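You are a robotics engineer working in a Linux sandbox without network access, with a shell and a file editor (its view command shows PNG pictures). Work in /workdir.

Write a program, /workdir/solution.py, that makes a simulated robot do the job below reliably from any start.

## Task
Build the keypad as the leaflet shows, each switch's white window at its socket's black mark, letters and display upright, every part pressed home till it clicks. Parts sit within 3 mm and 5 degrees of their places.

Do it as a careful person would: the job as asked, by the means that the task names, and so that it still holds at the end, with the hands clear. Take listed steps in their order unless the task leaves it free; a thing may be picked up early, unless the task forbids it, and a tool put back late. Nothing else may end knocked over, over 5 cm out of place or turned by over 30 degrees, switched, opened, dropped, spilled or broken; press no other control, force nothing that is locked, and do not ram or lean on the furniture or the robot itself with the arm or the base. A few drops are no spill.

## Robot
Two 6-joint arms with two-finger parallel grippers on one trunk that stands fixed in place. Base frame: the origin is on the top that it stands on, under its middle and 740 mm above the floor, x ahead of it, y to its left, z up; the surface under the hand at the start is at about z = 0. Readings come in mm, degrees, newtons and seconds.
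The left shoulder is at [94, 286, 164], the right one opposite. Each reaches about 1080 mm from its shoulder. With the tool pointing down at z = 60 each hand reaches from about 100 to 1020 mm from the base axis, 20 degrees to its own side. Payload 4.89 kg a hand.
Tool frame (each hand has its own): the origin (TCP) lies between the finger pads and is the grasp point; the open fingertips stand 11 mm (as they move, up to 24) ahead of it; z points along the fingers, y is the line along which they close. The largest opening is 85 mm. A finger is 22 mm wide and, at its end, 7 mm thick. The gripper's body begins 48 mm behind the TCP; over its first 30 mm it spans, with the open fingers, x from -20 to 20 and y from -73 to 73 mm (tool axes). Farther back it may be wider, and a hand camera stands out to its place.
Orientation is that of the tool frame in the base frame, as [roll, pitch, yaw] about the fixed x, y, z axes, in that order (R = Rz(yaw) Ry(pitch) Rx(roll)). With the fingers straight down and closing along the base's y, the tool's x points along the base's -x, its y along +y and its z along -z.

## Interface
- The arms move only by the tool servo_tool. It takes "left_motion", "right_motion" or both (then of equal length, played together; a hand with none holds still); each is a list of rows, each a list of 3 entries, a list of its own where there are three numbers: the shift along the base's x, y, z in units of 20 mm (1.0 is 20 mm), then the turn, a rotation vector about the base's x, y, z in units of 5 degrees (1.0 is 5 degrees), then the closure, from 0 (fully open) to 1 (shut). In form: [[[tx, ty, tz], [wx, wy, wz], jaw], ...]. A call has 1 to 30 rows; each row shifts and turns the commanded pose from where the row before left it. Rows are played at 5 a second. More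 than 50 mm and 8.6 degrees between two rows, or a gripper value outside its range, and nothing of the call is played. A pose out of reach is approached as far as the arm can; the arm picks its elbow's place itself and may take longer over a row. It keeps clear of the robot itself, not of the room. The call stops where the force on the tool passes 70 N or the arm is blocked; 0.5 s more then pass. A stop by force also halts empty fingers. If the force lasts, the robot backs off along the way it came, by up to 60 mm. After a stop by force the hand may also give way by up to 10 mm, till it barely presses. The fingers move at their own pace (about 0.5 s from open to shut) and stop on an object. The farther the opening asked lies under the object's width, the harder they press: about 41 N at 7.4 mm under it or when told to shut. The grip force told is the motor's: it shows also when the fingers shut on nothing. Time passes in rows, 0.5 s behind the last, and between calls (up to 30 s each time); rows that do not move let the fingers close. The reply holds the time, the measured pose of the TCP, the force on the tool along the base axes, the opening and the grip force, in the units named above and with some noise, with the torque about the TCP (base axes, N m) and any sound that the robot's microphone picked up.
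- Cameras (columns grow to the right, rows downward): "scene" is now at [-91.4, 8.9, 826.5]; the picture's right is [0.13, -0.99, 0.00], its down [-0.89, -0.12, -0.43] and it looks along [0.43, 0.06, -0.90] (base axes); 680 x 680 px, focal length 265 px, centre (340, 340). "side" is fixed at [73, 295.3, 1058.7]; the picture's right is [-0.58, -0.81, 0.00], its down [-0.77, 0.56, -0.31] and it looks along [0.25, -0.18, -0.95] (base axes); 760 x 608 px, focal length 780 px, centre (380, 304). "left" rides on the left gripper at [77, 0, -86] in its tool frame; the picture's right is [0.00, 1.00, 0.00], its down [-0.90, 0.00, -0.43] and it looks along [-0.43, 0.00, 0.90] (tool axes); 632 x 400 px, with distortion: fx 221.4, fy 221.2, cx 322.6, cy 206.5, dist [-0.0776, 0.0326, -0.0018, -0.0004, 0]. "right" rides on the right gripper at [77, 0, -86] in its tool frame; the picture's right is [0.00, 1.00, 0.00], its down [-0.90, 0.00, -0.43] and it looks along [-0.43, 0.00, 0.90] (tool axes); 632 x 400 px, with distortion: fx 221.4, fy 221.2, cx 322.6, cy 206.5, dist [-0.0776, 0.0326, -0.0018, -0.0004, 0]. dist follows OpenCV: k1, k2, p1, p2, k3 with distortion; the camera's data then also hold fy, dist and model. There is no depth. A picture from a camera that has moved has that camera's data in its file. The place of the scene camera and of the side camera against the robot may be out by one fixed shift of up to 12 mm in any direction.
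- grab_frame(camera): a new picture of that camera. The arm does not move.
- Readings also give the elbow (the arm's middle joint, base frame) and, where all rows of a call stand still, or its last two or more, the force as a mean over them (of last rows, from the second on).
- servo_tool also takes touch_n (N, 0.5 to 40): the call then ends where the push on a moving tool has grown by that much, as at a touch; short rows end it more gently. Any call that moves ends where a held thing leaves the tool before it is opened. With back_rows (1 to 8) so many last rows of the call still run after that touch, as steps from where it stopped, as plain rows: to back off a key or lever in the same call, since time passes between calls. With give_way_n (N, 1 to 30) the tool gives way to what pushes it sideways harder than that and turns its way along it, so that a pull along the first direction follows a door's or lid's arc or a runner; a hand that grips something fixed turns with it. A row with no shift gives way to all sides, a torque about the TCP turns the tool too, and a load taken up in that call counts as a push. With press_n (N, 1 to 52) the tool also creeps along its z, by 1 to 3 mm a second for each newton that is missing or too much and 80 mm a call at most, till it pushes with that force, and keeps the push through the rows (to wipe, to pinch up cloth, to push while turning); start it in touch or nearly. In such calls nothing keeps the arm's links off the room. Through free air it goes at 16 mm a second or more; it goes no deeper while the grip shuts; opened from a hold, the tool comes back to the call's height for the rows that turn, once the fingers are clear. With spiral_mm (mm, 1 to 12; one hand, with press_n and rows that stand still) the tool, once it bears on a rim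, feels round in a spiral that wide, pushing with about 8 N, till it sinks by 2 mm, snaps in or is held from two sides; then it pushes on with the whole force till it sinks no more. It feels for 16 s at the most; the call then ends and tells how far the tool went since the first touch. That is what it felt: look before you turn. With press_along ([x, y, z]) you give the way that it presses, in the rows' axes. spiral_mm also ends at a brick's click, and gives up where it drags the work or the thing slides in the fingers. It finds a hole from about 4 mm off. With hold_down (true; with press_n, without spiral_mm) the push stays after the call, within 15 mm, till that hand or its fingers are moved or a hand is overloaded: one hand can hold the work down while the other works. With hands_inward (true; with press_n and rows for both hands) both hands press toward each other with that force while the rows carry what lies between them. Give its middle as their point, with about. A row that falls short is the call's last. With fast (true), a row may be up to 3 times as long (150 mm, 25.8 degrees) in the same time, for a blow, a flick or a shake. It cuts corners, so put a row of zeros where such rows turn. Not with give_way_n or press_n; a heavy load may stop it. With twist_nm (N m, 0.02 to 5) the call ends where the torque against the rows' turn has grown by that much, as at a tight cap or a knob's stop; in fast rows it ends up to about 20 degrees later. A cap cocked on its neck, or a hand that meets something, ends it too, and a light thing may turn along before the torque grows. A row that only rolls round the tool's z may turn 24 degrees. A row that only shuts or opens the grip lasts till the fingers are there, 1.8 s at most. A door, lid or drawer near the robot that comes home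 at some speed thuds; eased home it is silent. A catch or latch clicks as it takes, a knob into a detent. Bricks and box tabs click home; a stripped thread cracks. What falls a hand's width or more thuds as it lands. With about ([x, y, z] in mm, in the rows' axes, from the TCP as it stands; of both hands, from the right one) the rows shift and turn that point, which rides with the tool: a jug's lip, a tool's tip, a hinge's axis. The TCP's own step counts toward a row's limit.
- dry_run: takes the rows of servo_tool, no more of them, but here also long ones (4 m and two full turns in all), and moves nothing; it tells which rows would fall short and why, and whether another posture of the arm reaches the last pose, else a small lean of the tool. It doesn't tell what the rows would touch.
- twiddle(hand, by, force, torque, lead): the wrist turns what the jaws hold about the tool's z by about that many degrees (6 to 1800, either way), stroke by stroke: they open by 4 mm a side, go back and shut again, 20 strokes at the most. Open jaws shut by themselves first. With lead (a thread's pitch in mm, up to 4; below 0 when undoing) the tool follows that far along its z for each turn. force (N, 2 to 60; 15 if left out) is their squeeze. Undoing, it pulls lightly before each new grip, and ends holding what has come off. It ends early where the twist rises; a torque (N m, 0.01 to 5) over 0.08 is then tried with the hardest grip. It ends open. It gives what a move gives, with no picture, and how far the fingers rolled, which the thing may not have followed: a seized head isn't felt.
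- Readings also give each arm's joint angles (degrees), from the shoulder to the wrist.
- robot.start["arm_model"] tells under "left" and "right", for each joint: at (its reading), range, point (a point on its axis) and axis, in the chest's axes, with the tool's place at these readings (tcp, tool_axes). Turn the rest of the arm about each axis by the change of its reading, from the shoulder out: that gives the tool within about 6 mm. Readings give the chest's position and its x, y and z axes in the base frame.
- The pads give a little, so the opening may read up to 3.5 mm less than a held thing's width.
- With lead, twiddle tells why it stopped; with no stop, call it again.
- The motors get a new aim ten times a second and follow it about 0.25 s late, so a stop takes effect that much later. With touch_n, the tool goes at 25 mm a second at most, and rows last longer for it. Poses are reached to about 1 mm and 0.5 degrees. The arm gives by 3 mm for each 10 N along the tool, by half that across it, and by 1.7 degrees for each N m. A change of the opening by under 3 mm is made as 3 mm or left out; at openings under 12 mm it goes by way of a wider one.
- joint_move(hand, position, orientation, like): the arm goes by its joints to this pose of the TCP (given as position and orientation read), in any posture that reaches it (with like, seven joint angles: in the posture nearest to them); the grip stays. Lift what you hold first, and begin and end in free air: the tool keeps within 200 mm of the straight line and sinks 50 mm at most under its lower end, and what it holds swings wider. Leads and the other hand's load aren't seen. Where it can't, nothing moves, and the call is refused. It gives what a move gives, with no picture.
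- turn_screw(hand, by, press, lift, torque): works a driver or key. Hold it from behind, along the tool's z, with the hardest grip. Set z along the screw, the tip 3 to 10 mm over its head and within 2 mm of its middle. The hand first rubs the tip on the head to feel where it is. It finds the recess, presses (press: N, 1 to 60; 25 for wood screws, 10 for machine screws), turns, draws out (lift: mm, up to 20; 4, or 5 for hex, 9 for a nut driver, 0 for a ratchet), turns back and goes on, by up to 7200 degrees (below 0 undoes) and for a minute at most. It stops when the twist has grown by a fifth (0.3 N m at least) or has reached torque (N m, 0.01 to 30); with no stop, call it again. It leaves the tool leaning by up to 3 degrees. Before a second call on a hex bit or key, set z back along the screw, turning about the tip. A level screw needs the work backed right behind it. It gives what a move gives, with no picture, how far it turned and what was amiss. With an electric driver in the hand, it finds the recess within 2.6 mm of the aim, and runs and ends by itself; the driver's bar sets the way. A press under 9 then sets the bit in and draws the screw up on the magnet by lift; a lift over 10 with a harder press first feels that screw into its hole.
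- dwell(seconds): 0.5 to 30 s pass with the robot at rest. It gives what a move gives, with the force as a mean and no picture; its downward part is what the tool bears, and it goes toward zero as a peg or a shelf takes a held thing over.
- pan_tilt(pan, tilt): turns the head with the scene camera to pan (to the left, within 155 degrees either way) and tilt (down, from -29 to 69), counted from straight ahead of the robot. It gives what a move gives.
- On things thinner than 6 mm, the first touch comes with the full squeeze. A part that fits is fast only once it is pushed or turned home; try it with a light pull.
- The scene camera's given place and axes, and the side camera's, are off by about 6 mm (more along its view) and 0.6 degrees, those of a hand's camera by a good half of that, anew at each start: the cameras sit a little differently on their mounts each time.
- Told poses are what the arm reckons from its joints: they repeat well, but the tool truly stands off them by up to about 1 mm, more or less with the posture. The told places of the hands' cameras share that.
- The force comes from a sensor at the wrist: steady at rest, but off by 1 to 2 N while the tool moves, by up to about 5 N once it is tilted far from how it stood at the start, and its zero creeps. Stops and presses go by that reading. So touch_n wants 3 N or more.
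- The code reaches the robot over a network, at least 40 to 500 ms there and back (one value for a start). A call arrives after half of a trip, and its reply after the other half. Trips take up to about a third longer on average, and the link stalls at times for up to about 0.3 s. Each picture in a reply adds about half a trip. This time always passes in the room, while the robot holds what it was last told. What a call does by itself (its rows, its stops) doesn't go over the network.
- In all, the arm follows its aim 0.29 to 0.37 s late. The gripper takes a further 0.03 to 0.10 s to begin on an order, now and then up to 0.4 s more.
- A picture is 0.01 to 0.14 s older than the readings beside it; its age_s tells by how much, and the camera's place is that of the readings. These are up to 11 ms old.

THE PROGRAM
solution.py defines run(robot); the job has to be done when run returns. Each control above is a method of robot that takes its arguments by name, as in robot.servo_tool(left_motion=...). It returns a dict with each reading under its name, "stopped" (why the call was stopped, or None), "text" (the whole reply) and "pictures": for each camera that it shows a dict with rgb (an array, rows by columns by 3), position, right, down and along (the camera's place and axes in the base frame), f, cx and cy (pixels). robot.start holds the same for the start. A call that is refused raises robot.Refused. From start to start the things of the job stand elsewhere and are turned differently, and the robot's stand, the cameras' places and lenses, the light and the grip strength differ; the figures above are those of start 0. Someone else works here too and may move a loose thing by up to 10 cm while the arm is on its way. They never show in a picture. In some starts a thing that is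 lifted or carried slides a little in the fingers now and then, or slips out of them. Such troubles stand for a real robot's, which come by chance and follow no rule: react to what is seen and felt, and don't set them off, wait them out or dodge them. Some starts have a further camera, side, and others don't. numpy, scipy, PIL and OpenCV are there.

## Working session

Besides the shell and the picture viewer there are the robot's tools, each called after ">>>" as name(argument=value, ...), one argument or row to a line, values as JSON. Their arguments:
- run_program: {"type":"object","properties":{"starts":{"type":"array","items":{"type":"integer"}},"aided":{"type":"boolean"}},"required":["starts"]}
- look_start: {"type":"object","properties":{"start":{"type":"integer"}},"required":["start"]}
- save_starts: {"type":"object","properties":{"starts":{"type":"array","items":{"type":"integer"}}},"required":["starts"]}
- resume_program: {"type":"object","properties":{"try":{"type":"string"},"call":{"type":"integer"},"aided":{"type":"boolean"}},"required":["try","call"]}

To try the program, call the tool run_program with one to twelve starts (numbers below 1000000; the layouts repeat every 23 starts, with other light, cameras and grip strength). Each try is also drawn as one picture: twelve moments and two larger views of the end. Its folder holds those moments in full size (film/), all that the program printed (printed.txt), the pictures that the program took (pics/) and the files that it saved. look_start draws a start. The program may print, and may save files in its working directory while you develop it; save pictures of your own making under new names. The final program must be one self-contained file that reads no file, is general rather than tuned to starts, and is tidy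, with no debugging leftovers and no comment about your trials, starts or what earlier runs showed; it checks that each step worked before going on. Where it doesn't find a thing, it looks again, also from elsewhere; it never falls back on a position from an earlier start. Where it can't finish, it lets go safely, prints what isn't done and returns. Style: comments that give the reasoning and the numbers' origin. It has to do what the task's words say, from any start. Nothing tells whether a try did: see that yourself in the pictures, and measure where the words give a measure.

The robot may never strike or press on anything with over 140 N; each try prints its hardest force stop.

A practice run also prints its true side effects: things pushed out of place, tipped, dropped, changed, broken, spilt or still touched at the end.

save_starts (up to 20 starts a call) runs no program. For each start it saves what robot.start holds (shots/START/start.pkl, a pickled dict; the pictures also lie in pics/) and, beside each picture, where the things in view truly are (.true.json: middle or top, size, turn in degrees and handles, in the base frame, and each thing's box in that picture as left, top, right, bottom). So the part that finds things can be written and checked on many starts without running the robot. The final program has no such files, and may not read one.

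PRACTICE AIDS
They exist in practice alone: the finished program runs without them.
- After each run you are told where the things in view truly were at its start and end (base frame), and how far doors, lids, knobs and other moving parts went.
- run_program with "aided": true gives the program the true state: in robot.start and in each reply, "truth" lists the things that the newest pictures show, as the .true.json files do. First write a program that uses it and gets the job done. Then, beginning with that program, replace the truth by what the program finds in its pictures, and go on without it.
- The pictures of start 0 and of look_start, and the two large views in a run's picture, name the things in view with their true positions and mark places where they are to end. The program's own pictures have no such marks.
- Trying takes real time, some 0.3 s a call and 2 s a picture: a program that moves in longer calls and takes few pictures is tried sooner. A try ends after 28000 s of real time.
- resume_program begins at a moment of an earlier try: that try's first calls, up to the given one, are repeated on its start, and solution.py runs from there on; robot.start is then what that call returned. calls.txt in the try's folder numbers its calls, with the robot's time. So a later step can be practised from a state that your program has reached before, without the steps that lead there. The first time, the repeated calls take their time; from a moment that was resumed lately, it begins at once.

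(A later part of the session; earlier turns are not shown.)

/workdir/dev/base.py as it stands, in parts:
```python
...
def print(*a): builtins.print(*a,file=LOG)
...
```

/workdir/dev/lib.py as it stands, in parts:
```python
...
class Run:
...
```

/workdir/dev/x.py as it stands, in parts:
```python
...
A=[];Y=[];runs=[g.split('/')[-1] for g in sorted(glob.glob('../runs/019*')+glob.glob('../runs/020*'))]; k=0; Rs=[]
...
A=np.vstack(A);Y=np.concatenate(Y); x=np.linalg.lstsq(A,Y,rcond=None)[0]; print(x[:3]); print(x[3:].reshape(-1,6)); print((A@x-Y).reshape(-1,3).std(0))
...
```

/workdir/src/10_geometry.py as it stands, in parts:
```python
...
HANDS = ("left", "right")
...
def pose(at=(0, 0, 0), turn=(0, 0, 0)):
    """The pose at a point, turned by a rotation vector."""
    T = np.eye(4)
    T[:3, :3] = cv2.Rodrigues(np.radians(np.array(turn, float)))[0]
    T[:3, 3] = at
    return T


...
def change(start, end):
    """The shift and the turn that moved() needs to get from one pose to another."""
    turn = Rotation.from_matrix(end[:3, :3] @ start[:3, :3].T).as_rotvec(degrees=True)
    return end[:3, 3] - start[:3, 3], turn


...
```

```bash
cd /workdir; cat src/70_scout.py src/80_grasp.py
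```

```text
# ------------------------------------------------------------ keeping track of the bench

class Spot:
    """A loose part or a tray. A part's shape and frame are known once it has been inspected."""

    def __init__(self):
        self.votes, self.place, self.size = Counter(), np.zeros(3), 0.0
        self.shape = self.frame = None
        self.misses = 0
        self.failed = []        # tool poses from which it could not be taken

    @property
    def colour(self):
        return self.votes.most_common(1)[0][0]

    def add(self, blob):
        """Near pictures count far more than distant ones."""
        weight = blob.range ** -3
        self.votes[blob.colour] += weight
        share = weight / self.votes.total()
        self.misses = 0
        self.size += share * (np.sqrt(blob.narrow * blob.long) - self.size)
        if blob.frame is not None:
            self.frame, self.place = blob.frame, blob.place
        elif self.frame is None:
            self.place += share * (blob.place - self.place)

    def box(self):
        if self.colour == "tray":
            return Box(self.frame, TRAY_HALF - [0, 0, 0.5], gap=0.5)
        if self.frame is not None:
            return Box(self.frame @ pose(self.shape.middle), self.shape.half, gap=2)
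        return Box(pose(self.place + UP), (0, 0, 2), 0.68 * max(self.size, 16))


class Scout:
    """Finds things with the cameras, and notes in the room what each picture shows."""

    def __init__(self, hands):
        self.hands, self.room = hands, hands.room
        self.white = {}
        self.last_seen = None       # where to begin looking for a part that has gone

    def clear_the_view(self):
        """Takes both arms out of the head's view, before anything is known about the bench."""
        hands = self.hands
        for hand in HANDS:      # at 390 mm the fingers pass over the leaflet, wherever it stands
            hands.shift(hand, UP * max(0, 390 - hands.tool(hand)[2, 3]), step=35)
        for hand in HANDS:      # drawn in before swinging back, so as to miss the wall
            hands.go(hand, Skeleton(hand, np.array([-50, 330, 390, 0, 90, 0])).tools[0])
            hands.park(hand)

    def look_round(self):
        """Finds the big things, calibrates each hand's camera and surveys the bench."""
        hands, room = self.hands, self.room
        for hand in HANDS:
            hands.park(hand)
        self.look_from_head()
        views = []
        for hand in HANDS:
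            side = -MIRROR[hand][1]
            self.find_case(hand)
            self.calibrate(hand)
            views += itertools.islice(self.sweep(room.case[:3, 3] + [0, 200 * side, 0], 330, hand), 6)
            views.append(hands.look(apply(room.leaflet, (-60, side * SHEET_WIDTH / 3, 0)), 300, 5, 10, hands=[hand]))
        leaflet, contrast = match_leaflet([view for view in views if view], room.leaflet[:3, 3], 60,
                                          yaw_of(room.leaflet) + np.arange(-6, 7), 3)
        say("leaflet", change(room.leaflet, leaflet), contrast)  # dev
        if contrast > 0.17:     # a true match gives 0.2 to 0.3
            room.leaflet, room.doubt = leaflet, 4.0

    def look_from_head(self):
        for pan, tilt in ((0, 62), (20, 58), (-20, 58), (0, 69)):
            self.hands.robot.pan_tilt(pan=pan, tilt=tilt)
            view = self.hands.picture("scene")
            if self.room.leaflet is None:
                leaflet, contrast = match_leaflet([view], (520, 0), 400, range(-45, 46, 3), 8)
                if contrast < 0.12:
                    continue
                self.room.bench, self.room.leaflet = find_bench(view), leaflet
            case, match = match_case(view, (300, 0), 400, range(0, 360, 5), 3, self.room.tall_boxes())
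            say("head", self.room.bench.ravel(), self.room.leaflet[:2, 3], case[:2, 3], yaw_of(case), match)  # dev
            if match > 0.4:
                self.room.case = case
                return
        raise DeadEnd("the case and the leaflet were not both found")

    # -- the case

    def measure_case(self, view, reaches=(4, 2.5, 2)):
        """Corrects the case's pose from its edges in a picture; False if they are not where it should be."""
        room = self.room
        case, share, _ = fit_edges([view], room.case_edges(view.eye), room.case, reaches, (5, 5, 1, 3),
                                   room.tall_boxes() + room.fittings())
        say("   case", *change(room.case, case)[0], change(room.case, case)[1][2], "share", share)  # dev
        if share > 0.6:
            room.case = case
        return share > 0.6

    def find_case(self, hand):
        """Finds the case with a hand's camera, though it may have been pushed a hand's width and turned."""
        room, eyes = self.room, []
        for distance, reach in ((240, 50), (330, 130), (330, 130), (400, 250)):
            view = self.hands.look(room.case[:3, 3], distance, 10, 10, eyes, [hand])
            if view is None:
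                continue
            eyes.append(view.eye)
            rough, match = match_case(view, room.case[:3, 3], reach, range(0, 360, 5), 3, room.tall_boxes())
            say("  find case", match)  # dev
            if match > 0.4:
                before = room.case
                room.case = match_case(view, rough[:3, 3], 8, yaw_of(rough) + np.arange(-4, 4.1), 1.5)[0]
                if self.measure_case(view):
                    room.case[2, 3] = PLATE_Z
                    return
                room.case = before
        raise Setback("the case is not where it was")

    def calibrate(self, hand):
        """Finds how the hand's camera really sits, and how it shows white, from six views of the case."""
        room, views = self.room, []
        for x, distance, lean in ((-50, 160, -15), (50, 160, -15), (0, 150, 0), (-50, 150, 25), (50, 150, 0),
                                  (0, 170, -25), (0, 200, -15), (0, 200, 15)):
            view = self.hands.look(apply(room.case, (x, 0, 0)), distance, lean, 10, [v.eye for v in views], [hand])
            seen, match = match_case(view, room.case[:3, 3], 14, [yaw_of(room.case)], 1) if view else (None, 0)
            if match > 0.4:
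                view.frame = moved(view.frame, room.case[:3, 3] - seen[:3, 3])
                views.append(view)
            if len(views) == 6:
                break
        if len(views) < 4:
            raise Setback(f"the {hand} camera had too few views of the case")
        case, share, mount = fit_edges(views, room.case_edges(), room.case, (4, 2.5, 2), (5, 5, 0.1, 3),
                                       room.tall_boxes(), remount=True)
        say(hand, "calibrated", case[:3, 3], yaw_of(case), share, *change(np.eye(4), mount))  # dev
        if share < 0.6:
            raise Setback(f"the {hand} camera's views of the case disagree")
        room.case, self.hands.mount[hand] = case, mount
        plate = apply(case, grid(np.arange(-110, 111, 10), [-36, 0], 0))
        self.white[hand] = np.median(np.concatenate(
            [tint(view.sample(view.rgb, plate)).reshape(-1, 2)[view.sees(plate.reshape(-1, 3))] for view in views]), 0)

    # -- loose things

    def note(self, view):
        """Brings the spots up to date with a picture; gives each spot's blob in it."""
        room, seen = self.room, {}
        blobs = find_blobs(view, self.white[view.hand], room)
        for blob in (blob for blob in blobs if not blob.is_cut):
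            is_tray = blob.colour == "tray"
            known = [(norm(spot.place - blob.place), k) for k, spot in enumerate(room.spots)
                     if (spot.colour == "tray") == is_tray and spot not in seen]
            distance, k = min(known, default=(np.inf, 0))
            if distance > (30 if is_tray else 12 + 0.015 * blob.range):
                room.spots.append(Spot())
                k = -1
            room.spots[k].add(blob)
            seen[room.spots[k]] = blob
        for spot in [spot for spot in room.spots if spot not in seen]:
            outline = (apply(spot.frame, block(-90, 90, -34, 34, 0)) if spot.colour == "tray"
                       else spot.place + square(24, 0))
            if (norm(spot.place - view.eye) < 400 and room.shows(view, outline).all()
                    and not room.case_box().hides(view.eye, outline).any()
                    and all(norm(blob.place - spot.place) > 16 for blob in blobs)):
                spot.misses += 1
                if spot.misses >= (5 if spot.colour == "tray" else 2):
                    say("   gone", spot.colour, spot.place)  # dev
                    room.spots.remove(spot)
        return seen

    def sweep(self, middle, radius, hand=None):
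        """Looks over the bench, round middle first, and gives each picture as it is taken."""
        room = self.room
        places = grid(np.arange(room.bench[0, 0] + 15, room.bench[1, 0], 30), np.arange(-780, 781, 30), 9).reshape(-1, 3)
        places = places[norm(places - middle, axis=1) < 1.5 * radius]
        solid = room.tall_boxes() + [Box(pose(SHOULDER * m), (0, 0, 200), 70) for m in MIRROR.values()]
        places = places[np.min([box.distance(places) for box in solid], axis=0) > 5]
        eyes = []
        while len(places):
            apart = norm(places[:, None] - places, axis=-1)
            worth = (apart < 140) @ np.exp(-(norm(places - middle, axis=1) / radius) ** 2)
            side = -MIRROR[hand or self.hands.active][1]
            best = np.argmax(worth * np.where(side * places[:, 1] > -60, 1, 0.01 if hand else 0.4))
            view = self.hands.look(places[best], 280, 15, 15, eyes[-1:], hand and [hand])
            unseen = apart[best] > (20 if view else 70)
            if view:
                eyes.append(view.eye)
                self.note(view)
                shown = np.all([room.shows(view, places + corner) for corner in square(24, 0)], axis=0)
                unseen &= ~shown | (norm(places - view.eye, axis=1) > 430)
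                yield view
            places = places[unseen]

    def inspect(self, spot):
        """Looks at a spot closely from two sides or more, until it is clear what lies there and how."""
        room, sightings, eyes = self.room, [], []
        spot.shape = spot.frame = None
        self.last_seen = spot.place.copy()
        for _ in range(5):
            view = self.hands.look(spot.place, 115, -30, 8, eyes)
            if view is None:
                break
            eyes.append(view.eye)
            blob = self.note(view).get(spot)
            if spot not in room.spots:
                return False
            sightings += [(view, blob)] if blob else []
            if blob is None or len(sightings) < 2:
                continue
            shape, frame, unexplained, lead = recognise(sightings, spot.colour)
            say("  seen", spot.colour, shape.kind, frame[:3, 3], "yaw", yaw_of(frame), "tilt", tilt_of(frame), "un", unexplained, "lead", lead, "size", spot.size)  # dev
            if unexplained > 0.22:      # true fits leave under 0.14; it may have moved between the pictures
                del sightings[0]
            elif lead > 0.25 or len(sightings) > 3:
                spot.shape, spot.frame = shape, self.grounded(shape, frame)
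                spot.place = apply(spot.frame, shape.middle)
                return True
        return False

    def grounded(self, shape, frame):
        """The frame put level and down on the bench, a tray or the plate, if it is nearly so."""
        middle = apply(frame, shape.middle)
        if tilt_of(frame) < 8:
            frame = shape.at_rest(middle, yaw_of(frame), 0, 0)
        heights = [0.0]
        if any(spot.colour == "tray" and spot.box().distance(middle) < 12 for spot in self.room.spots):
            heights += [2 * TRAY_HALF[2]] + [2 * TRAY_HALF[2] + SEATS["switch"].home] * (shape is SWITCH)
        if self.room.case_box().distance(middle) < 15:
            heights.append(PLATE_Z)
        over = min((shape.lowest(frame) - height for height in heights), key=abs)
        return moved(frame, -over * UP) if abs(over) < 2.5 else frame

    def find(self, step):
        """The spot of the part for a step, freshly inspected."""
        usual_size = {"switch": 15.5, "cap": 18.0, "knob": 23.0, "display": 32.0}[step.shape.kind]

        def is_it(spot):
            return spot.shape is step.shape and (step.shape is KNOB or spot.colour == step.colour)

        def sweeps():
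            """Each number is how often a spot may have been looked at in vain, and still be worth a look."""
            yield 0
            for middle, radius, patience in ((self.last_seen, 100, 0), (None, 450, 0), (None, 700, 1)):
                middle = self.room.case[:3, 3] if middle is None else middle
                yield from (patience for _ in self.sweep(middle, radius))
                yield patience + 1

        looks = Counter()
        for patience in sweeps():
            while likely := [spot for spot in self.room.spots if looks[spot] <= patience and (
                    is_it(spot) or (patience or not spot.shape) and spot.votes[step.colour] > 0.15 * spot.votes.total())]:
                spot = min(likely, key=lambda s: (not is_it(s), abs(s.size - usual_size)))
                if self.inspect(spot) and is_it(spot):
                    return spot
                looks[spot] += 1
        raise DeadEnd(f"{step.name} was not found")


# ------------------------------------------------------------------ choosing a grasp
# A hold is a part's pose in the tool frame. Parts are always taken and set down straight from above,
# by way of a gate: the same pose, high enough for the hand's camera to see both part and place.

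FINGER_PLAY = 4.5       # between each finger and the part as the hand comes down, and as it leaves
Grasp = namedtuple("Grasp", "hand hold width rest")     # rest: the pose to set it down in; None if it can be fitted


def gate(tool):
    return moved(tool, 40 * UP)


def home_poses(room, step):
    """Where a part is to end; a round one may be turned any way."""
    spins = range(0, 360, 15) if step.shape.round else (0,)
    return [room.case @ level(*step.at, SEATS[step.shape.kind].home, spin) for spin in spins]


def width_in(shape, hold):
    return np.ptp(apply(hold, shape.corners)[:, 1])


def fitting_holds(shape):
    """The holds in which a part can be pressed home, each with a cost.

    There is no room for fingers between the keys, so these close across the row. A lean gives
    the pads less of the part, and a switch has only 5 mm to offer them.
    """
    seat = SEATS[shape.kind]
    spins = range(0, 360, 15) if shape.round else (0, 90, 180, 270) if shape is DISPLAY else (0, 180)
    for spin, lean in itertools.product(spins, (0,) if shape is SWITCH else (0, -10, 10)):
        tool = pose((seat.aside, 0, seat.grip + 0.5 * FINGER_HALF * abs(np.sin(np.radians(lean))))) @ level(
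            0, 0, 0, spin) @ pose(turn=(0, lean, 0)) @ FINGERS_DOWN
        width = width_in(shape, inv(tool))
        yield inv(tool @ pose((0, 0, -fingertip(width)))), 4 * abs(lean) + 2 * width


def carrying_holds(shape, frame):
    """Holds in which to move a part that cannot be fitted as it lies, each with a resting pose and a cost.

    With the fingers closing along the line that it has tipped about, a change of the hand's lean
    sets it down more upright. Any other hold only gets it out of a tight corner.
    """
    middle, tilt = apply(frame, shape.middle), tilt_of(frame)
    tipped = 10 < tilt < 170
    heading = np.degrees(np.arctan2(frame[1, 2], frame[0, 2])) if tipped else yaw_of(frame)
    for yaw, lean, aside in itertools.product(range(0, 360, 15), (0, -14, 14, -27, 27, -39, 39, -50, 50), (0, -4, 4)):
        is_square = yaw % 90 == 0 or shape.round and not tipped
        tool = level(*middle, heading + yaw) @ pose(turn=(0, lean, 0)) @ FINGERS_DOWN
        hold = inv(tool) @ frame
        can_turn = is_square and (yaw % 180 == 0 or not tipped)
        for new_tilt in [t for t in shape.tilts if can_turn and 10 < tilt - t < 105] + [tilt]:
            turn = (new_tilt - tilt) * (-1 if tipped and yaw else 1)
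            if abs(lean + turn) > 56:
                continue
            # Both poses with the part's middle at the origin, to see how deep the fingers may go.
            tools = [pose(turn=(0, angle, 0)) @ FINGERS_DOWN for angle in (lean, lean + turn)]
            deepest = min((-shape.lowest(t @ hold) - 2 + aside * t[2, 0] - FINGER_HALF * abs(t[2, 0])) / -t[2, 2]
                          for t in tools)
            left_to_do = 0 if new_tilt < 10 else 0.7 if new_tilt < 45 else 1.2 if new_tilt < 110 else 2.2
            for depth in {min(deepest, most) for most in (3.0, -2.5)} if deepest > -3 else ():
                shifted = pose((-aside, 0, fingertip(width_in(shape, hold)) - depth)) @ hold
                rest = moved(tools[1] @ hold, -shape.lowest(tools[1] @ hold) * UP)
                yield shifted, rest, (150 * left_to_do + 200 * (not is_square) + max(abs(lean), abs(lean + turn))
                                      + 12 * (3 - depth) + 2 * abs(aside) + width_in(shape, hold))


class Planner:
    """Chooses the hand, the hold and, where a part must be turned or moved first, a place for that."""

    def __init__(self, hands):
        self.hands, self.room = hands, hands.room

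    def room_for(self, hand, tools, opening, boxes):
        """The room that the arm has at each tool pose and at its gate."""
        postures = np.array([posture_of(hand, t) for tool in tools for t in (tool, gate(tool))])
        return self.hands.room_at(hand, postures, opening, 1.0, boxes, loaded=False).reshape(-1, 2).min(1)

    def travel(self, hand, tools):
        return np.array([norm((posture_of(hand, tool) - self.hands.posture(hand)) * POSTURE_MM) for tool in tools])

    def homes(self, hand, step, hold):
        """The part's poses at home that the hand can give it, the best first."""
        homes = home_poses(self.room, step)
        tools = [home @ inv(hold) for home in homes]
        room = self.room_for(hand, tools, width_in(step.shape, hold) + 2 * FINGER_PLAY, self.room.tall_boxes())
        order = np.argsort(0.02 * self.travel(hand, tools) - np.minimum(room, 15))
        return [homes[k] for k in order if room[k] > 0]

    def resting_poses(self, hand, shape, hold, rest, near):
        """Free places on the bench, within easy reach of both arms, to set a part down in the pose rest."""
        places = grid(np.arange(200, 601, 25), np.arange(-450, 451, 25), 9).reshape(-1, 3)
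        tall = self.room.tall_boxes()
        free = np.min([box.distance(places) - 70 * any(box.frame is t.frame for t in tall) for box in
                       self.room.boxes()[len(tall):] + tall]
                      + [norm(places - SHOULDER * m * [1, 1, 0], axis=1) - 230 for m in MIRROR.values()], axis=0)
        cost = 0.3 * norm(places - near, axis=1) + 0.1 * np.abs(places[:, 1]) - 6 * np.minimum(free, 65)
        places = [places[k] for k in np.argsort(cost)[:40:3] if free[k] > 30]
        rests = [level(*place[:2], 0, yaw) @ rest for place in places for yaw in range(0, 360, 30)]
        if not rests:
            return []
        tools = [rest @ inv(hold) for rest in rests]
        room = self.room_for(hand, tools, width_in(shape, hold) + 2 * FINGER_PLAY, self.room.boxes())
        leans = np.array([np.abs(posture_of(hand, tool)[3:] - [0, 90, 0]) @ [1, 1.5, 0.2] for tool in tools])
        order = np.argsort(np.arange(len(rests)) // 12 * 10 + leans + 0.03 * self.travel(hand, tools))
        return [rests[k] for k in order if room[k] > 0]

    def grasps(self, spot, step):
        """The grasps that there is room for, the best first."""
        shape, frame, boxes = spot.shape, spot.frame, self.room.boxes(but=spot)
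        fitting = [(hold, None, cost) for hold, cost in fitting_holds(shape)] * bool(tilt_of(frame) < 45)
        for options in (fitting, carrying_holds(shape, frame)):
            options, ranked = list(options), []
            tools = np.array([frame @ inv(hold) for hold, _, _ in options]).reshape(-1, 4, 4)
            widths = np.array([width_in(shape, hold) for hold, _, _ in options])
            costs = np.array([cost for _, _, cost in options])
            for failed in spot.failed:
                costs += 120 * (np.einsum("nij,ij->n", tools[:, :3, :3], failed[:3, :3]) > 2.95)
            for hand, width in itertools.product(HANDS, set(np.ceil(widths))):
                chosen = np.flatnonzero(np.ceil(widths) == width)
                room = self.room_for(hand, tools[chosen], width + 2 * FINGER_PLAY, boxes)
                reach = norm(spot.place - SHOULDER * MIRROR[hand])      # a stretched arm is less exact
                extra = (30 * (hand != self.hands.active) + 0.3 * max(0, reach - 550) - 4 * np.minimum(room, 5)
                         + 0.01 * self.travel(hand, tools[chosen]))
                ranked += [(costs[k] + more, hand, k) for k, more, fits in zip(chosen, extra, room > 0) if fits]
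            for cost, hand, k in sorted(ranked):
                hold, rest, _ = options[k]
                if rest is None and cost < 260 and self.homes(hand, step, hold):
                    yield Grasp(hand, hold, widths[k], None)
                elif rest is not None and self.resting_poses(hand, shape, hold, rest, spot.place):
                    yield Grasp(hand, hold, widths[k], rest)
```

```bash
cd /workdir; cat src/90_job.py dev/wrap.py dev/lib.py dev/mkset.py dev/bench.py dev/b1.py dev/sumlog.py dev/slid.py dev/crops.py
```

```text
# ------------------------------------------------------------------------- the job

TOUCH = 5.0             # N; the wrist's reading is off by up to 2 N while it moves
HELD_PUSH = 36.0        # N; beyond some 40 N a part slides up between the pads
HARDEST_PUSH = 56.0     # N; push fits take up to 45 N, and the robot stops itself at 70
GIVE = 0.4              # mm that the arm yields for each newton of a push


class Job:
    """Builds the keypad a part at a time; a step that fails is undone and begun anew."""

    def __init__(self, robot):
        self.room = Room()
        self.hands = Hands(robot, self.room)
        self.scout, self.planner = Scout(self.hands), Planner(self.hands)
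        self.shape = self.hold = None       # of the part in the hand
        self.done, self.doubted = [], []

    def build(self):
        self.scout.clear_the_view()
        for _ in range(3):
            try:
                self.scout.look_round()
                break
            except Setback as setback:
                print(f"looking round: {setback}")
                say("SETBACK0", setback)  # dev
        else:
            raise DeadEnd("the bench could not be surveyed")
        for step in STEPS:
            self.fit(step)
            self.done.append(step)

    def fit(self, step):
        for _ in range(14):
            try:
                say("==", step.name, "t", self.hands.reply["time_s"])  # dev
                grasp = self.pick(self.scout.find(step), step)
                if grasp.rest is None:
                    return self.insert(step)
                self.set_down(step.colour, grasp.rest)
            except Setback as setback:
                print(f"{step.name}: {setback}")
                say("SETBACK", setback)  # dev
                self.recover(step)
        raise DeadEnd(f"{step.name} could not be fitted")

    def recover(self, step):
        """Gets the hand up and empty again."""
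        hands, hand = self.hands, self.hands.active
        self.scout.last_seen = hands.tool(hand)[:3, 3] * [1, 1, 0]
        if self.hold is not None and not self.is_holding():
            self.forget_part()
        hands.shift(hand, UP * max(0, 75 - hands.tool(hand)[2, 3]), step=8)
        for _ in range(3):
            try:
                if self.hold is not None and self.is_holding():
                    frame = hands.tool(hand) @ self.hold
                    frame[:3, 3] -= apply(frame, self.shape.middle)
                    self.set_down(step.colour, moved(frame, -self.shape.lowest(frame) * UP))
                self.forget_part()
                return hands.grip(hand, AJAR)
            except Setback as setback:
                print(f"{step.name}: {setback}")
                say("SETBACK2", setback)  # dev
        raise DeadEnd(f"{step.name} could not be set down")

    # -- taking and setting down

    def is_holding(self):
        return self.hands.asked[self.hands.active] == 0 and self.hands.width(self.hands.active) > 8

    def forget_part(self):
        self.shape = self.hold = self.hands.load[self.hands.active] = None

    def go_to_gate(self, hand, tools):
        """Goes to the gate of the first of the poses that the arm can get to; gives its number."""
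        for number, tool in enumerate(itertools.islice(tools, 6)):
            if legs := self.hands.plan(hand, gate(tool), beyond=[tool]):
                self.hands.follow(hand, legs)
                return number
        raise Setback("the arm has no way there")

    def pick(self, spot, step):
        """Takes up a part in the best way that the arm agrees to, and gives that grasp."""
        hands, shape = self.hands, spot.shape
        for grasp in itertools.islice(self.planner.grasps(spot, step), 10):
            hand, tool = grasp.hand, spot.frame @ inv(grasp.hold)
            hands.use(hand)
            spot.failed.append(tool)
            if legs := hands.plan(hand, gate(tool), beyond=[tool]):
                break
        else:
            raise Setback("the fingers have no room round it")
        say("  grasp", hand, posture_of(hand, tool).round(), "width", grasp.width, "rest", None if grasp.rest is None else tilt_of(grasp.rest))  # dev
        hands.follow(hand, legs)
        hands.grip(hand, grasp.width + 2 * FINGER_PLAY)

        # A last look from the gate: it may have been moved, and the arm errs differently in each posture.
        view = hands.picture(hand)
        self.scout.note(view)
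        frame, unexplained = track([view], shape, spot.frame, (1.5, 1.5, 0, 0, 0, 0 if shape.round else 3))
        say("  pre", *change(spot.frame, frame), "un", unexplained)  # dev
        _DBG.append((view.index, shape, frame))  # dev
        tool = frame @ inv(grasp.hold)
        if unexplained > 0.3 or norm(change(spot.frame, frame)[0]) > 3.5:
            spot.failed.pop()
            raise Setback("it is no longer where it was")
        if self.planner.room_for(hand, [tool], hands.width(hand), self.room.boxes(but=spot))[0] < -1.5:
            raise Setback("something is in the fingers' way")
        hands.settle(hand, moved(tool, 18 * UP), 0.4)
        if not hands.slide(hand, tool, step=4, touch_n=TOUCH) and hands.tool(hand)[2, 3] > tool[2, 3] + 1.2:
            raise Setback("a finger met something")
        say("  at", *change(tool, hands.tool(hand)), hands.force(hand))  # dev
        hands.grip(hand, grasp.width - 2)       # met gently first, then with the whole grip
        hands.grip(hand, 0)
        say("  width", hands.width(hand), hands.reply[hand + "_grip_force"], hands.force(hand))  # dev
        if not -4.5 < hands.width(hand) - grasp.width < 1.5:     # the pads give by up to 3.5 mm
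            hands.grip(hand, grasp.width + 2 * FINGER_PLAY)
            raise Setback("the fingers did not close on it squarely")
        # The pads have centred and squared it; along the fingers it is where it was.
        hold = grasp.hold.copy()
        hold[[0, 2], 3] = (inv(hands.tool(hand)) @ frame)[[0, 2], 3]
        self.shape, self.hold = shape, hold
        hands.load[hand] = (apply(hold, shape.middle), shape.radius)
        if spot in self.room.spots:
            self.room.spots.remove(spot)
        self.check_hold(hands.picture(hand))
        hands.shift(hand, 8 * UP, step=3, still=0)
        hands.slide(hand, gate(tool), step=10)
        self.check_hold(hands.picture(hand))
        return grasp

    def check_hold(self, view):
        """Measures how the part sits between the fingers."""
        if not self.is_holding():
            raise Setback("it slipped out of the fingers")
        before = view.tool @ self.hold
        half = self.hands.width(view.hand) / 2 - 1
        window = view.project(apply(view.tool, block(-40, 40, -half, half, fingertip(2 * half))))
        frame, unexplained = track([view], self.shape, before, (1.5, 1, 0, 0, 0, 0), view.tool, window)
        hold = inv(view.tool) @ frame
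        say("  hold", apply(hold, self.shape.middle) - apply(self.hold, self.shape.middle), change(self.hold, hold)[1], "un", unexplained)  # dev
        _DBG.append((view.index, self.shape, before))  # dev
        if unexplained > 0.6:
            raise Setback("it does not sit in the fingers as it should")

    def let_go(self):
        """Opens the fingers a little and draws them up."""
        hands, hand = self.hands, self.hands.active
        hands.grip(hand, hands.width(hand) + 2 * FINGER_PLAY)
        self.forget_part()
        hands.shift(hand, 40 * UP, step=8)
        hands.asked[hand] = AJAR

    def set_down(self, colour, rest):
        """Puts the part on a free piece of the bench, in the pose rest but for place and yaw."""
        hands, hand, shape = self.hands, self.hands.active, self.shape
        for _ in range(3):
            rests = self.planner.resting_poses(hand, shape, self.hold, rest, hands.tool(hand)[:3, 3])[::3]
            frame = rests[self.go_to_gate(hand, (r @ inv(self.hold) for r in rests))]
            view = hands.picture(hand)
            self.scout.note(view)
            self.check_hold(view)
            if min(box.distance(frame[:3, 3]) for box in self.room.boxes()) > 25:
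                break
        else:
            raise Setback("there is no free place for it")
        tool = frame @ inv(self.hold)
        hands.settle(hand, moved(tool, 6 * UP), 1)
        hands.slide(hand, moved(tool, -5 * UP), step=1, touch_n=TOUCH - 1.5)
        say("  down", *change(tool, hands.tool(hand)), hands.force(hand), hands.reply["stopped"])  # dev
        spot = Spot()
        spot.votes[colour], spot.place = 1e-7, apply(frame, shape.middle)
        spot.shape = shape
        self.room.spots.append(spot)
        self.let_go()

    # -- fitting

    def press(self, most):
        """Pushes straight down in steps of 5 N till there is a snap, something slides, or the force is most.

        The arm yields sideways as it pushes, which would drag the case, so that is steered against.
        Ends with the push taken off, and tells whether something slid.
        """
        hands, hand = self.hands, self.hands.active
        snaps, unloaded, start = hands.snaps, hands.force(hand), hands.tool(hand)[:3, 3]
        asked, force, slid = np.zeros(3), np.zeros(3), False
        while force[2] < most and hands.snaps == snaps and not slid and asked[2] > -GIVE * most - 6:
            height, shift = hands.tool(hand)[2, 3], np.r_[0.15 * force[:2], -2.0]
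            if not hands.shift(hand, shift):
                return True
            asked += shift
            # Under 10 N a part is only finding its way down a chamfer.
            slid = force[2] > 10 and height - hands.tool(hand)[2, 3] > 0.8
            force = hands.force(hand) - unloaded
            say("    push", hands.tool(hand)[:3, 3] - start, force, hands.width(hand), hands.snaps - snaps)  # dev
        hands.shift(hand, hands.tool(hand)[:3, 3] - start - asked)
        return slid

    def feel_down(self, goal, rim):
        """Lowers the hand toward goal from just over a rim till it touches; gives its height over goal."""
        hands, hand = self.hands, self.hands.active
        hands.settle(hand, moved(goal, (rim + 1.5) * UP))
        hands.slide(hand, moved(goal, -3 * UP), step=1, touch_n=TOUCH)
        say("  touch", *change(goal, hands.tool(hand)), hands.force(hand))  # dev
        return hands.tool(hand)[2, 3] - goal[2, 3]

    def find_seat(self, step, home):
        """Gets the held part down into its place, trying the likeliest spot that no miss has ruled out.

        Vision errs by about 0.7 mm along the fingers' width and 0.4 mm across; the place takes a
        part that comes within some 0.8 mm.
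        """
        hands, hand, seat = self.hands, self.hands.active, SEATS[step.shape.kind]
        offsets = grid(np.arange(-5, 5.1, 0.2), np.arange(-3, 3.1, 0.2), 0)
        chances = (1 + ((offsets[..., :2] / [1.2, 0.7]) ** 2).sum(-1)) ** -2
        aim, seated = self.room.case @ home @ inv(self.hold), (seat.rest + seat.rim) / 2
        axes = level(0, 0, 0, yaw_of(aim))
        for _ in range(12):
            offset = offsets.reshape(-1, 3)[cv2.blur(chances, (7, 7)).argmax()]
            height = self.feel_down(moved(aim, apply(axes, offset)), seat.rim)
            reached = apply(inv(axes), change(aim, hands.tool(hand))[0])
            if seated < height < seat.rim - 0.5:        # on the chamfer: a nudge may see it down
                self.press(7)
                height = hands.tool(hand)[2, 3] - aim[2, 3]
            say("  tried", offset[:2], reached[:2], "h", height)  # dev
            if not self.is_holding():
                raise Setback("it slipped out of the fingers")
            if height < seated:
                return
            chances *= 1 - 0.9 * np.exp(-(((offsets - reached)[..., :2] / 0.8) ** 4).sum(-1))
            hands.shift(hand, (seat.rim + 7 - height) * UP, step=4)
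        raise Setback("it does not go into its place")

    def press_with_tips(self, step, home):
        """Presses a part home with the shut fingers' tips, which unlike the pads cannot slide on it."""
        hands, hand, seat = self.hands, self.hands.active, SEATS[step.shape.kind]
        tool = hands.tool(hand)
        tips = apply(self.room.case @ home, 2 * step.shape.middle + [seat.aside, 0, 0])
        goal = level(*tips, yaw_of(tool) + 180) @ FINGERS_DOWN @ pose((0, 0, -fingertip(0)))
        if self.planner.room_for(hand, [goal], 0, self.room.tall_boxes())[0] < 0:
            goal = moved(tool, tips - apply(tool, (0, 0, fingertip(0))))
        hands.grip(hand, 0)
        if self.feel_down(goal, seat.rim) < (seat.rest + seat.rim) / 2:
            snaps = hands.snaps
            for _ in range(2):
                if hands.snaps == snaps:
                    self.press(HARDEST_PUSH)
        hands.slide(hand, moved(goal, 35 * UP), step=8)
        hands.grip(hand, AJAR)

    def insert(self, step):
        """Fits the held part. Only a snap that was heard, and then the part seen in its place, count."""
        hands, hand, room = self.hands, self.hands.active, self.room
        for _ in range(3):
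            homes = self.planner.homes(hand, step, self.hold)
            home = inv(room.case) @ homes[self.go_to_gate(hand, (h @ inv(self.hold) for h in homes))]
            view = hands.picture(hand)
            self.check_hold(view)
            if self.scout.measure_case(view):
                break
            self.scout.find_case(hand)
        else:
            raise Setback("the case cannot be made out")
        snaps = hands.snaps
        self.find_seat(step, home)
        slid = hands.snaps == snaps and self.press(HELD_PUSH)
        say("  RESULT", hands.snaps - snaps, slid)  # dev
        if slid and hands.snaps == snaps and step.shape.letter in ("H", "S") and step not in self.doubted:
            self.doubted.append(step)       # a cap that is the wrong way round sinks without a snap
            raise Setback("it did not click, and may be upside down")
        self.let_go()
        if hands.snaps == snaps:
            self.press_with_tips(step, home)
            say("  RESULT2", hands.snaps - snaps)  # dev
        view = hands.picture(hand)
        frame, unexplained = track([view], step.shape, room.case @ home, (2, 2, 0, 0, 0, 0 if step.shape.round else 3))
        say("  after", *change(room.case @ home, frame), "un", unexplained)  # dev
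        _DBG.append((view.index, step.shape, frame))  # dev
        if hands.snaps == snaps:
            raise Setback("it did not click")
        room.fitted[step.at] = step.shape.half * [1, 1, 2] + [0, 0, SEATS[step.shape.kind].home]

    def withdraw(self):
        """Leaves the hands empty and clear of the bench, whatever went before."""
        hands, hand = self.hands, self.hands.active
        if self.hold is not None and self.is_holding():
            hands.shift(hand, -hands.tool(hand)[2, 3] * UP, step=4, touch_n=TOUCH)
            self.let_go()
        if hand:
            hands.park(hand)


def run(robot):
    job = Job(robot)
    for stage in (job.build, job.withdraw):
        try:
            stage()
        except (Setback, DeadEnd) as trouble:
            print(f"Stopped: {trouble}.")
            say("STOPPED", trouble)  # dev
    left = [step.name for step in STEPS if step not in job.done]
    print(f"Not fitted: {', '.join(left)}." if left else "The keypad is built; every part clicked home.")


# ---- dev wrapper: keeps every view for offline work
np.set_printoptions(precision=1, suppress=True, linewidth=200)
_VIEWS = []
_picture = Hands.picture
def _keep(self, camera):
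    v = _picture(self, camera)
    d = dict(v.__dict__); d['blockers'] = [b.__dict__ for b in v.blockers]
    d['rgb'] = cv2.imencode('.png', v.rgb)[1]; d['truth'] = getattr(self.robot, '_truth', None); d['width'] = self.width(v.hand or 'left')
    d['case'] = self.room.case; d['fitted'] = dict(self.room.fitted)
    v.index = len(_VIEWS); _VIEWS.append(d); say('  pic', v.index, camera, 'call', self.robot.calls)
    return v
Hands.picture = _keep
_init = Job.__init__
def _note_job(self, robot): _init(self, robot); _KEEP['job'] = self
Job.__init__ = _note_job
class _Spy:
    def __init__(s, r): s._r = r; s.start = r.start; s.Refused = r.Refused; s._truth = None; s.calls = 0
    def __getattr__(s, n):
        f = getattr(s._r, n)
        def g(**k):
            s.calls += 1; r = f(**k)
            if n == 'grab_frame': s._truth = r.get('truth')
            h = [l for l in r['text'].split('\n') if l.startswith('heard') or 'left the' in l or 'slid' in l]
            if h: say('      !', s.calls, h)
            return r
        return g
_run = run; _T0 = _time.time(); _KEEP = {}
def run(robot):
    try: _run(_Spy(robot))
    except Exception:
        import traceback; say('CRASH', traceback.format_exc()); raise
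    finally:
        j = _KEEP.pop('job'); names = {id(s): n for n, s in dict(CAPS, switch=SWITCH, display=DISPLAY, knob=KNOB).items()}
        _pickle.dump(dict(views=_VIEWS, mount=j.hands.mount, case=j.room.case, leaflet=j.room.leaflet, bench=j.room.bench, white=j.scout.white,
                          dbg=[(i, names[id(s)], f) for i, s, f in _DBG]), open('views.pkl', 'wb')); say('real', _time.time() - _T0, 'cpu', _time.process_time())
"""exec the src modules into one namespace (dev lines kept)"""
import glob,sys,types
S=types.ModuleType('S'); sys.modules['S']=S
for f in sorted(glob.glob('/workdir/src/*.py')): exec(compile(open(f).read(),f,'exec'),S.__dict__)
globals().update({k:v for k,v in S.__dict__.items() if not k.startswith('__')})
np.set_printoptions(precision=2,suppress=True,linewidth=170)
import pickle
S.say=say=lambda *a: None
def _box(d):
    b=Box.__new__(Box); b.__dict__.update(d); return b
class Run:
    def __init__(s,name):
        s.dir=sorted(glob.glob(f'/workdir/runs/{name}') or glob.glob(f'/workdir/runs/{name}*'))[-1]; s.d=pickle.load(open(s.dir+'/views.pkl','rb')); s.n=len(s.d['views'])
    def __getitem__(s,i):
        d=dict(s.d['views'][i]); v=View.__new__(View); v.__dict__.update(d); v.rgb=cv2.imdecode(d['rgb'],1); v.blockers=[_box(b) for b in d['blockers']]; v.index=i
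        if v.hand and 'mount' in s.d: v.frame=v.told@s.d['mount'][v.hand]
        return v
def sheet(ims,cols,name='a',gamma=.75):
    h=max(i.shape[0] for i in ims); w=max(i.shape[1] for i in ims)
    ims=[np.pad(i,((0,h-i.shape[0]),(0,w-i.shape[1]),(0,0))) for i in ims]
    while len(ims)%cols: ims.append(ims[0]*0)
    im=np.vstack([np.hstack(ims[k:k+cols]) for k in range(0,len(ims),cols)])
    cv2.imwrite(f'/workdir/tmp/{name}.png',(255*(np.clip(im,0,255)/255.)**gamma).astype(np.uint8)[...,::-1])
def label(im,t,at=(3,12),c=(255,255,255)):
    im=np.ascontiguousarray(im); cv2.putText(im,str(t),at,0,.42,(0,0,0),3); cv2.putText(im,str(t),at,0,.42,c); return im
"""collects small crops for benchmarks: tracks (pre/hold/after) and inspections"""
from lib import *
import re,sys,os
SH=dict(CAPS,switch=SWITCH,display=DISPLAY,knob=KNOB)
def crop(v,p,R=70):
    c=v.project(p).astype(int); lo=np.maximum(c-R,0); w=View.__new__(View); w.__dict__.update(v.__dict__)
    w.rgb=v.rgb[lo[1]:c[1]+R,lo[0]:c[0]+R].copy(); w.centre=v.centre-lo; w.blockers=[]; w.truth=w.case=w.fitted=None; return w,lo
for name in sys.argv[1:]:
  for d in sorted(glob.glob(f'/workdir/runs/{name}*')):
    nm=os.path.basename(d); out=f'/workdir/tmp/set_{nm}.pkl'
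    if os.path.exists(out): continue
    r=Run(nm); D={}; T=[]; I=[]
    for i,n,F in r.d['dbg']: D[i]=(n,F)
    pics=[]; grp=0
    for l in open(d+'/log.txt'):
        s=l.split()
        if not s: continue
        if s[0]=='pic': i=int(s[1]); pics.append(i)
        if s[0]=='==': pics=[]
        if s[0] in('pre','hold','after') and i in D:
            grp+=s[0]=='pre'; n,F=D[i]; v=r[i]; m=apply(F,SH[n].middle)
            t=min(v.truth,key=lambda t:norm(t['centre']-m)) if v.truth else None
            if t and norm(t['centre']-m)>12: t=None
            if s[0]=='pre':
                q=[np.array(x.split(),float) for x in re.findall(r'\[([^\]]*)\]',l)]; F=moved(F,-q[0],-q[1])
            if s[0]=='after':
                room=Room(); room.case=v.case; room.fitted=dict(v.fitted); at=min(SOCKETS+[DISPLAY_AT]+SHAFTS,key=lambda a:norm(apply(v.case,(*a,0))[:2]-m[:2])); room.fitted[at]=SH[n].half*[1,1,2]+[0,0,SEATS[SH[n].kind].home]
                c,share,_=fit_edges([v],room.case_edges(v.eye),room.case,(4,2.5,2),(5,5,1,3),room.fittings()); F=c@level(*at,SEATS[SH[n].kind].home,0)
            T.append(dict(kind=s[0],run=nm,i=i,grp=grp,n=n,F=F,v=crop(v,m)[0].__dict__,t=t))
        if s[0]=='seen' and len(pics)>=2:
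            p=np.array(re.findall(r'\[([^\]]*)\]',l)[0].split(),float)+[0,0,6]; sight=[]; t=None
            for k in pics[-2:]:
                v=r[k]; room=Room(); room.case=v.case; room.fitted=v.fitted; room.bench=r.d['bench']; room.leaflet=r.d['leaflet']
                B=[b for b in find_blobs(v,r.d['white'][v.hand],room) if norm(b.place[:2]-p[:2])<16 and not b.is_cut and norm(b.place-v.eye)<260 and b.colour!='tray']
                if not B or not v.truth: break
                b=B[0]; w,lo=crop(v,b.place); b.hull=b.hull-lo.astype(np.float32); sight.append((w.__dict__,b.__dict__))
                t=min(v.truth,key=lambda t:norm(t['centre']-b.place))
            if len(sight)==2 and norm(t['centre']-b.place)<10: I.append(dict(run=nm,i=pics[-1],colour=s[1],sight=sight,t=t))
    pickle.dump((T,I),open(out,'wb')); print(nm,len(T),len(I))
from lib import *
SH=dict(CAPS,switch=SWITCH,display=DISPLAY,knob=KNOB)
def obj(c,d): o=c.__new__(c); o.__dict__.update(d); return o
def load(pat='*'):
    T,I=[],[]
    for f in sorted(glob.glob(f'/workdir/tmp/set_{pat}.pkl')):
        a,b=pickle.load(open(f,'rb')); T+=a; I+=b
    for t in T: t['v']=obj(View,t['v'])
    for s in I: s['sight']=[(obj(View,v),obj(Blob,b)) for v,b in s['sight']]
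    return T,I
from bench import *
import collections,sys,time
T,I=load()
def rs(x): x=np.array(x); return f"{np.median(x):+.2f} sd{1.48*np.median(abs(x-np.median(x))):.2f} rms{x.std():.2f}"
def evaluate(tag,kinds=('hold','after','pre'),slack=(1.5,1,0,0,0,0)):
    G=collections.defaultdict(list); A=collections.defaultdict(list); P=[]; U=collections.defaultdict(list)
    for t in T:
        if t['kind'] not in kinds: continue
        v,sh,F=t['v'],SH[t['n']],t['F']
        if t['t'] and abs(t['t']['tilt']-tilt_of(F))>4: continue
        if t['kind']=='hold':
            if abs((inv(v.tool)@F)[2,2])<.95: continue
            half=v.width/2-1; w=v.project(apply(v.tool,block(-40,40,-half,half,fingertip(2*half))))
            f,un=S.track([v],sh,F,slack,v.tool,w); G[sh.kind,t['run'],t['grp']].append(v.tool[:3,:3].T@change(F,f)[0]); t['e']=G[sh.kind,t['run'],t['grp']][-1]; t['f']=f
        elif t['kind']=='after':
            f,un=S.track([v],sh,F,(2,2,0,0,0,0 if sh.round else 3)); A[sh.kind].append(v.tool[:3,:3].T@change(F,f)[0])
        else:
            f,un=S.track([v],sh,F,(1.5,1.5,0,0,0,0 if sh.round else 3))
            if t['t']: P.append(v.tool[:3,:3].T@(apply(f,sh.middle)-t['t']['centre']))
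        U[t['kind']].append(un); t['un']=un
    print('##',tag,{k:np.percentile(u,[50,95,100]).round(2).tolist() for k,u in U.items()})
    for kind in ('switch','cap','display','knob'):
        g=[np.array(x) for k,x in G.items() if k[0]==kind and len(x)>=3]; s=kind.ljust(8)
        if g: s+=f"hold mean {rs([x[:,0].mean() for x in g])} | within {rs(np.concatenate([(x[:,0]-x[:,0].mean())*1.22 for x in g]))} y {rs(np.concatenate([x[:,1] for x in g]))}"
        if A[kind]: s+=f" | after x {rs([a[0] for a in A[kind]])}"
        print(s)
    if P: P=np.array(P); print('pre x',rs(P[:,0]),'y',rs(P[:,1]),'max',np.sort(norm(P[:,:2],axis=1))[-4:])
if __name__=='__main__':
    for st,ex in (([(.01,.01,.01)]*4,1e4),([(0.1, 0.3, 1), (0.1, 1, 1), (0.1, 0.2, 0.2), (0.1, 0.3, 1)],10),([(0.2, 0.6, 2), (0.2, 2, 2), (0.2, 0.3, 0.3), (0.2, 0.6, 2)],10)):
        Patch.STIFF,Patch.EXTRA=st,ex; t0=time.time(); evaluate(st); print(time.time()-t0)
"""python sumlog.py RUNPREFIX [-v] : what was unusual in each try"""
import re,sys,glob,numpy as np
np.set_printoptions(precision=1,suppress=True)
def vec(l,k=0): return np.array(re.findall(r'\[([^\]]*)\]',l)[k].split(),float)
for d in sorted(glob.glob(f'/workdir/runs/{sys.argv[1]}*'),key=lambda d:(d.split('_')[0],int(d.split('start')[-1]))):
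    try: L=open(d+'/log.txt').read().split('\n')
    except OSError: print(d,'no log'); continue
    steps=[['start',[],0,0]]; after=[]; dry=0
    for l in L:
        s=l.strip(); cur=steps[-1]
        if s.startswith('=='): steps.append([s[7:].split(' t ')[0],[],0,0])
        elif s.startswith('tried'): cur[2]+=1
        elif s.startswith('pic'): cur[3]+=1
        elif s.startswith('dry run'): dry+=1
        elif s.startswith('grasp') and 'None' not in s: cur[1].append('stage>'+s.split('rest')[1].strip())
        elif s.startswith('seen') and float(s.split('tilt')[1].split()[0])>10: cur[1].append('T'+s.split('tilt')[1].split()[0].split('.')[0])
        elif s.startswith('after'):
            u=float(s.split()[-1]); after.append(u)
            if u>.2 or np.abs(vec(s)).max()>2: cur[1].append(s[:50])
        elif s.startswith('hold'):
            if float(s.split()[-1])>.2 or np.abs(vec(s)).max()>2: cur[1].append(s[:20]+s[-8:])
        elif s.startswith(('SETBACK','STOPPED','CRASH','stop:','gone','RESULT2','no route','find case')) and not (len(steps)==1 and s.startswith('find case')): cur[1].append(s[:70])
        elif s.startswith('!') and 'snap' not in s: cur[1].append(s[:70])
    print('##',d.split('/')[-1],L[-2][:40],'dry',dry,'tries',''.join(str(min(s[2],9)) for s in steps[1:]),'pics',sum(s[3] for s in steps))
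    for n,ev,t,p in steps:
        if ev or t>4: print('   ',n,f'({p}p)',' | '.join(ev)[:400 if '-v' not in sys.argv else 3000])
"""python slid.py RUN... : held part, truth minus prediction in the tool frame"""
from lib import *
import sys
SH=dict(CAPS,switch=SWITCH,display=DISPLAY,knob=KNOB)
for name in sys.argv[1:]:
    r=Run(name); E=[]
    for i,n,F in r.d['dbg']:
        d=r.d['views'][i]; sh=SH[n]; m=apply(F,sh.middle)
        if not d['truth'] or norm(apply(inv(d['tool']),m)-[0,0,22])>14 or d['width']>23: continue
        t=min(d['truth'],key=lambda t:norm(t['centre']-m)); e=d['tool'][:3,:3].T@(t['centre']-m)
        if norm(e)>15: continue
        E.append(e); dt=t['tilt']-tilt_of(F)
        if norm(e)>2 or abs(dt)>3.5: print(name,i,n,e.round(1),'tilt',t['tilt'],round(tilt_of(F)),'yaw',round(wrapped(t['yaw']-yaw_of(F))))
    print(name,len(E),np.mean(E,0),np.std(E,0))
"""python crops.py R RUN:i,j,k ... : crops round the spot between the fingers / the tracked part"""
from lib import *
import sys
R=int(sys.argv[1]); ims=[]; SH=dict(CAPS,switch=SWITCH,display=DISPLAY,knob=KNOB); cols=0
for a in sys.argv[2:]:
    name,idx=a.split(':'); r=Run(name); D={i:(n,F) for i,n,F in r.d['dbg']}; cols=max(cols,len(idx.split(',')))
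    for i in map(int,idx.split(',')):
        v=r[i]; m=apply(D[i][1],SH[D[i][0]].middle) if i in D else apply(v.tool,(0,0,22))
        c=v.project(m).astype(int); im=cv2.resize(np.pad(v.rgb,((R,R),(R,R),(0,0)))[c[1]:c[1]+2*R,c[0]:c[0]+2*R],(300,300),interpolation=cv2.INTER_CUBIC)
        t=min(v.truth,key=lambda t:norm(t['centre']-m)) if v.truth else {}
        ims.append(label(im,f"{name[-2:]}:{i} w{v.width:.1f} t{t.get('tilt')} z{t.get('centre',[0]*3)[2]}"))
sheet(ims,min(max(cols,4),5),gamma=.6)
```

```bash
cd /workdir/dev; cat x.py; ls ../runs; python - <<'E'
from lib import *
CAM=pose((76.75,0,-86.08))@pose(turn=(0,-25.48,0))@pose(turn=(0,0,90))
print(CAM)
for nm in ['019_start46','020_start70','020_start71','020_start73','020_start83']:
    r=Run(nm)
    for hand in HANDS:
        E=[];A=[]
        for d in r.d['views']:
            if d['hand']!=hand: continue
            t=d['told']@inv(CAM); s,a=change(d['tool'],t); E.append(s);A.append(a)
        E=np.array(E);A=np.array(A)
        print(nm,hand,len(E),np.median(E,0),E.std(0),'ang',np.median(A,0),A.std(0))
E
```

```text
from lib import *
A=[];Y=[];runs=[g.split('/')[-1] for g in sorted(glob.glob('../runs/019*')+glob.glob('../runs/020*'))]; k=0; Rs=[]
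for nm in runs:
    r=Run(nm)
    for h in HANDS:
        for d in r.d['views']:
            if d['hand']==h:
                a=np.zeros((3,3+6*len(runs))); a[:,:3]=d['tool'][:3,:3]; a[:,3+3*k:6+3*k]=np.eye(3); A.append(a); Y.append(d['told'][:3,3]-d['tool'][:3,3])
                Rs.append(Rotation.from_matrix(d['tool'][:3,:3].T@d['told'][:3,:3]))
        k+=1
A=np.vstack(A);Y=np.concatenate(Y); x=np.linalg.lstsq(A,Y,rcond=None)[0]; print(x[:3]); print(x[3:].reshape(-1,6)); print((A@x-Y).reshape(-1,3).std(0))
M=Rotation.concatenate(Rs).mean().as_matrix(); print(M, np.degrees(np.arctan2(-M[0,2],M[2,2])))
003_start0
004_start0
005_start0
006_start0
007_start0
008_start0
009_start0
010_start0
011_start0
012_start0
013_start0
014_start0
015_start1
016_start1
016_start13
016_start2
016_start27
016_start33
016_start9
017_start46
017_start47
018_start46
018_start47
019_start46
019_start49
019_start51
020_start70
020_start71
020_start73
020_start78
020_start79
020_start80
020_start82
020_start83
[[  0.    -0.9   -0.43  76.75]
 [  1.     0.     0.     0.  ]
 [  0.    -0.43   0.9  -86.08]
 [  0.     0.     0.     1.  ]]
019_start46 left 95 [-0.22  0.09  0.  ] [0.18 0.18 0.18] ang [0.04 0.02 0.02] [0.03 0.03 0.03]
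019_start46 right 99 [-0.3  -0.05 -0.32] [0.16 0.17 0.14] ang [0.03 0.04 0.02] [0.03 0.03 0.03]
020_start70 left 174 [0.22 0.21 0.08] [0.17 0.16 0.21] ang [ 0.05 -0.11  0.03] [0.03 0.03 0.04]
020_start70 right 136 [ 0.11  0.39 -0.28] [0.18 0.17 0.19] ang [ 0.06 -0.11  0.01] [0.03 0.03 0.04]
020_start71 left 77 [-0.11  0.19  0.08] [0.16 0.19 0.18] ang [ 0.02 -0.03  0.  ] [0.03 0.03 0.03]
020_start71 right 25 [-0.27  0.65 -4.16] [1.51 0.97 0.68] ang [ 0.   -0.03  0.03] [0.04 0.03 0.04]
020_start73 left 78 [ 0.12  0.08 -0.3 ] [0.26 0.22 0.23] ang [-0.04  0.    0.05] [0.03 0.03 0.04]
020_start73 right 159 [-0.06  0.35 -0.51] [0.18 0.17 0.16] ang [-0.05 -0.    0.04] [0.03 0.03 0.03]
020_start83 left 98 [0.07 0.15 0.09] [0.2  0.18 0.16] ang [0.   0.03 0.05] [0.04 0.04 0.06]
020_start83 right 77 [-0.08  0.33 -0.38] [0.17 0.18 0.19] ang [-0.01  0.02  0.06] [0.04 0.03 0.04]
```

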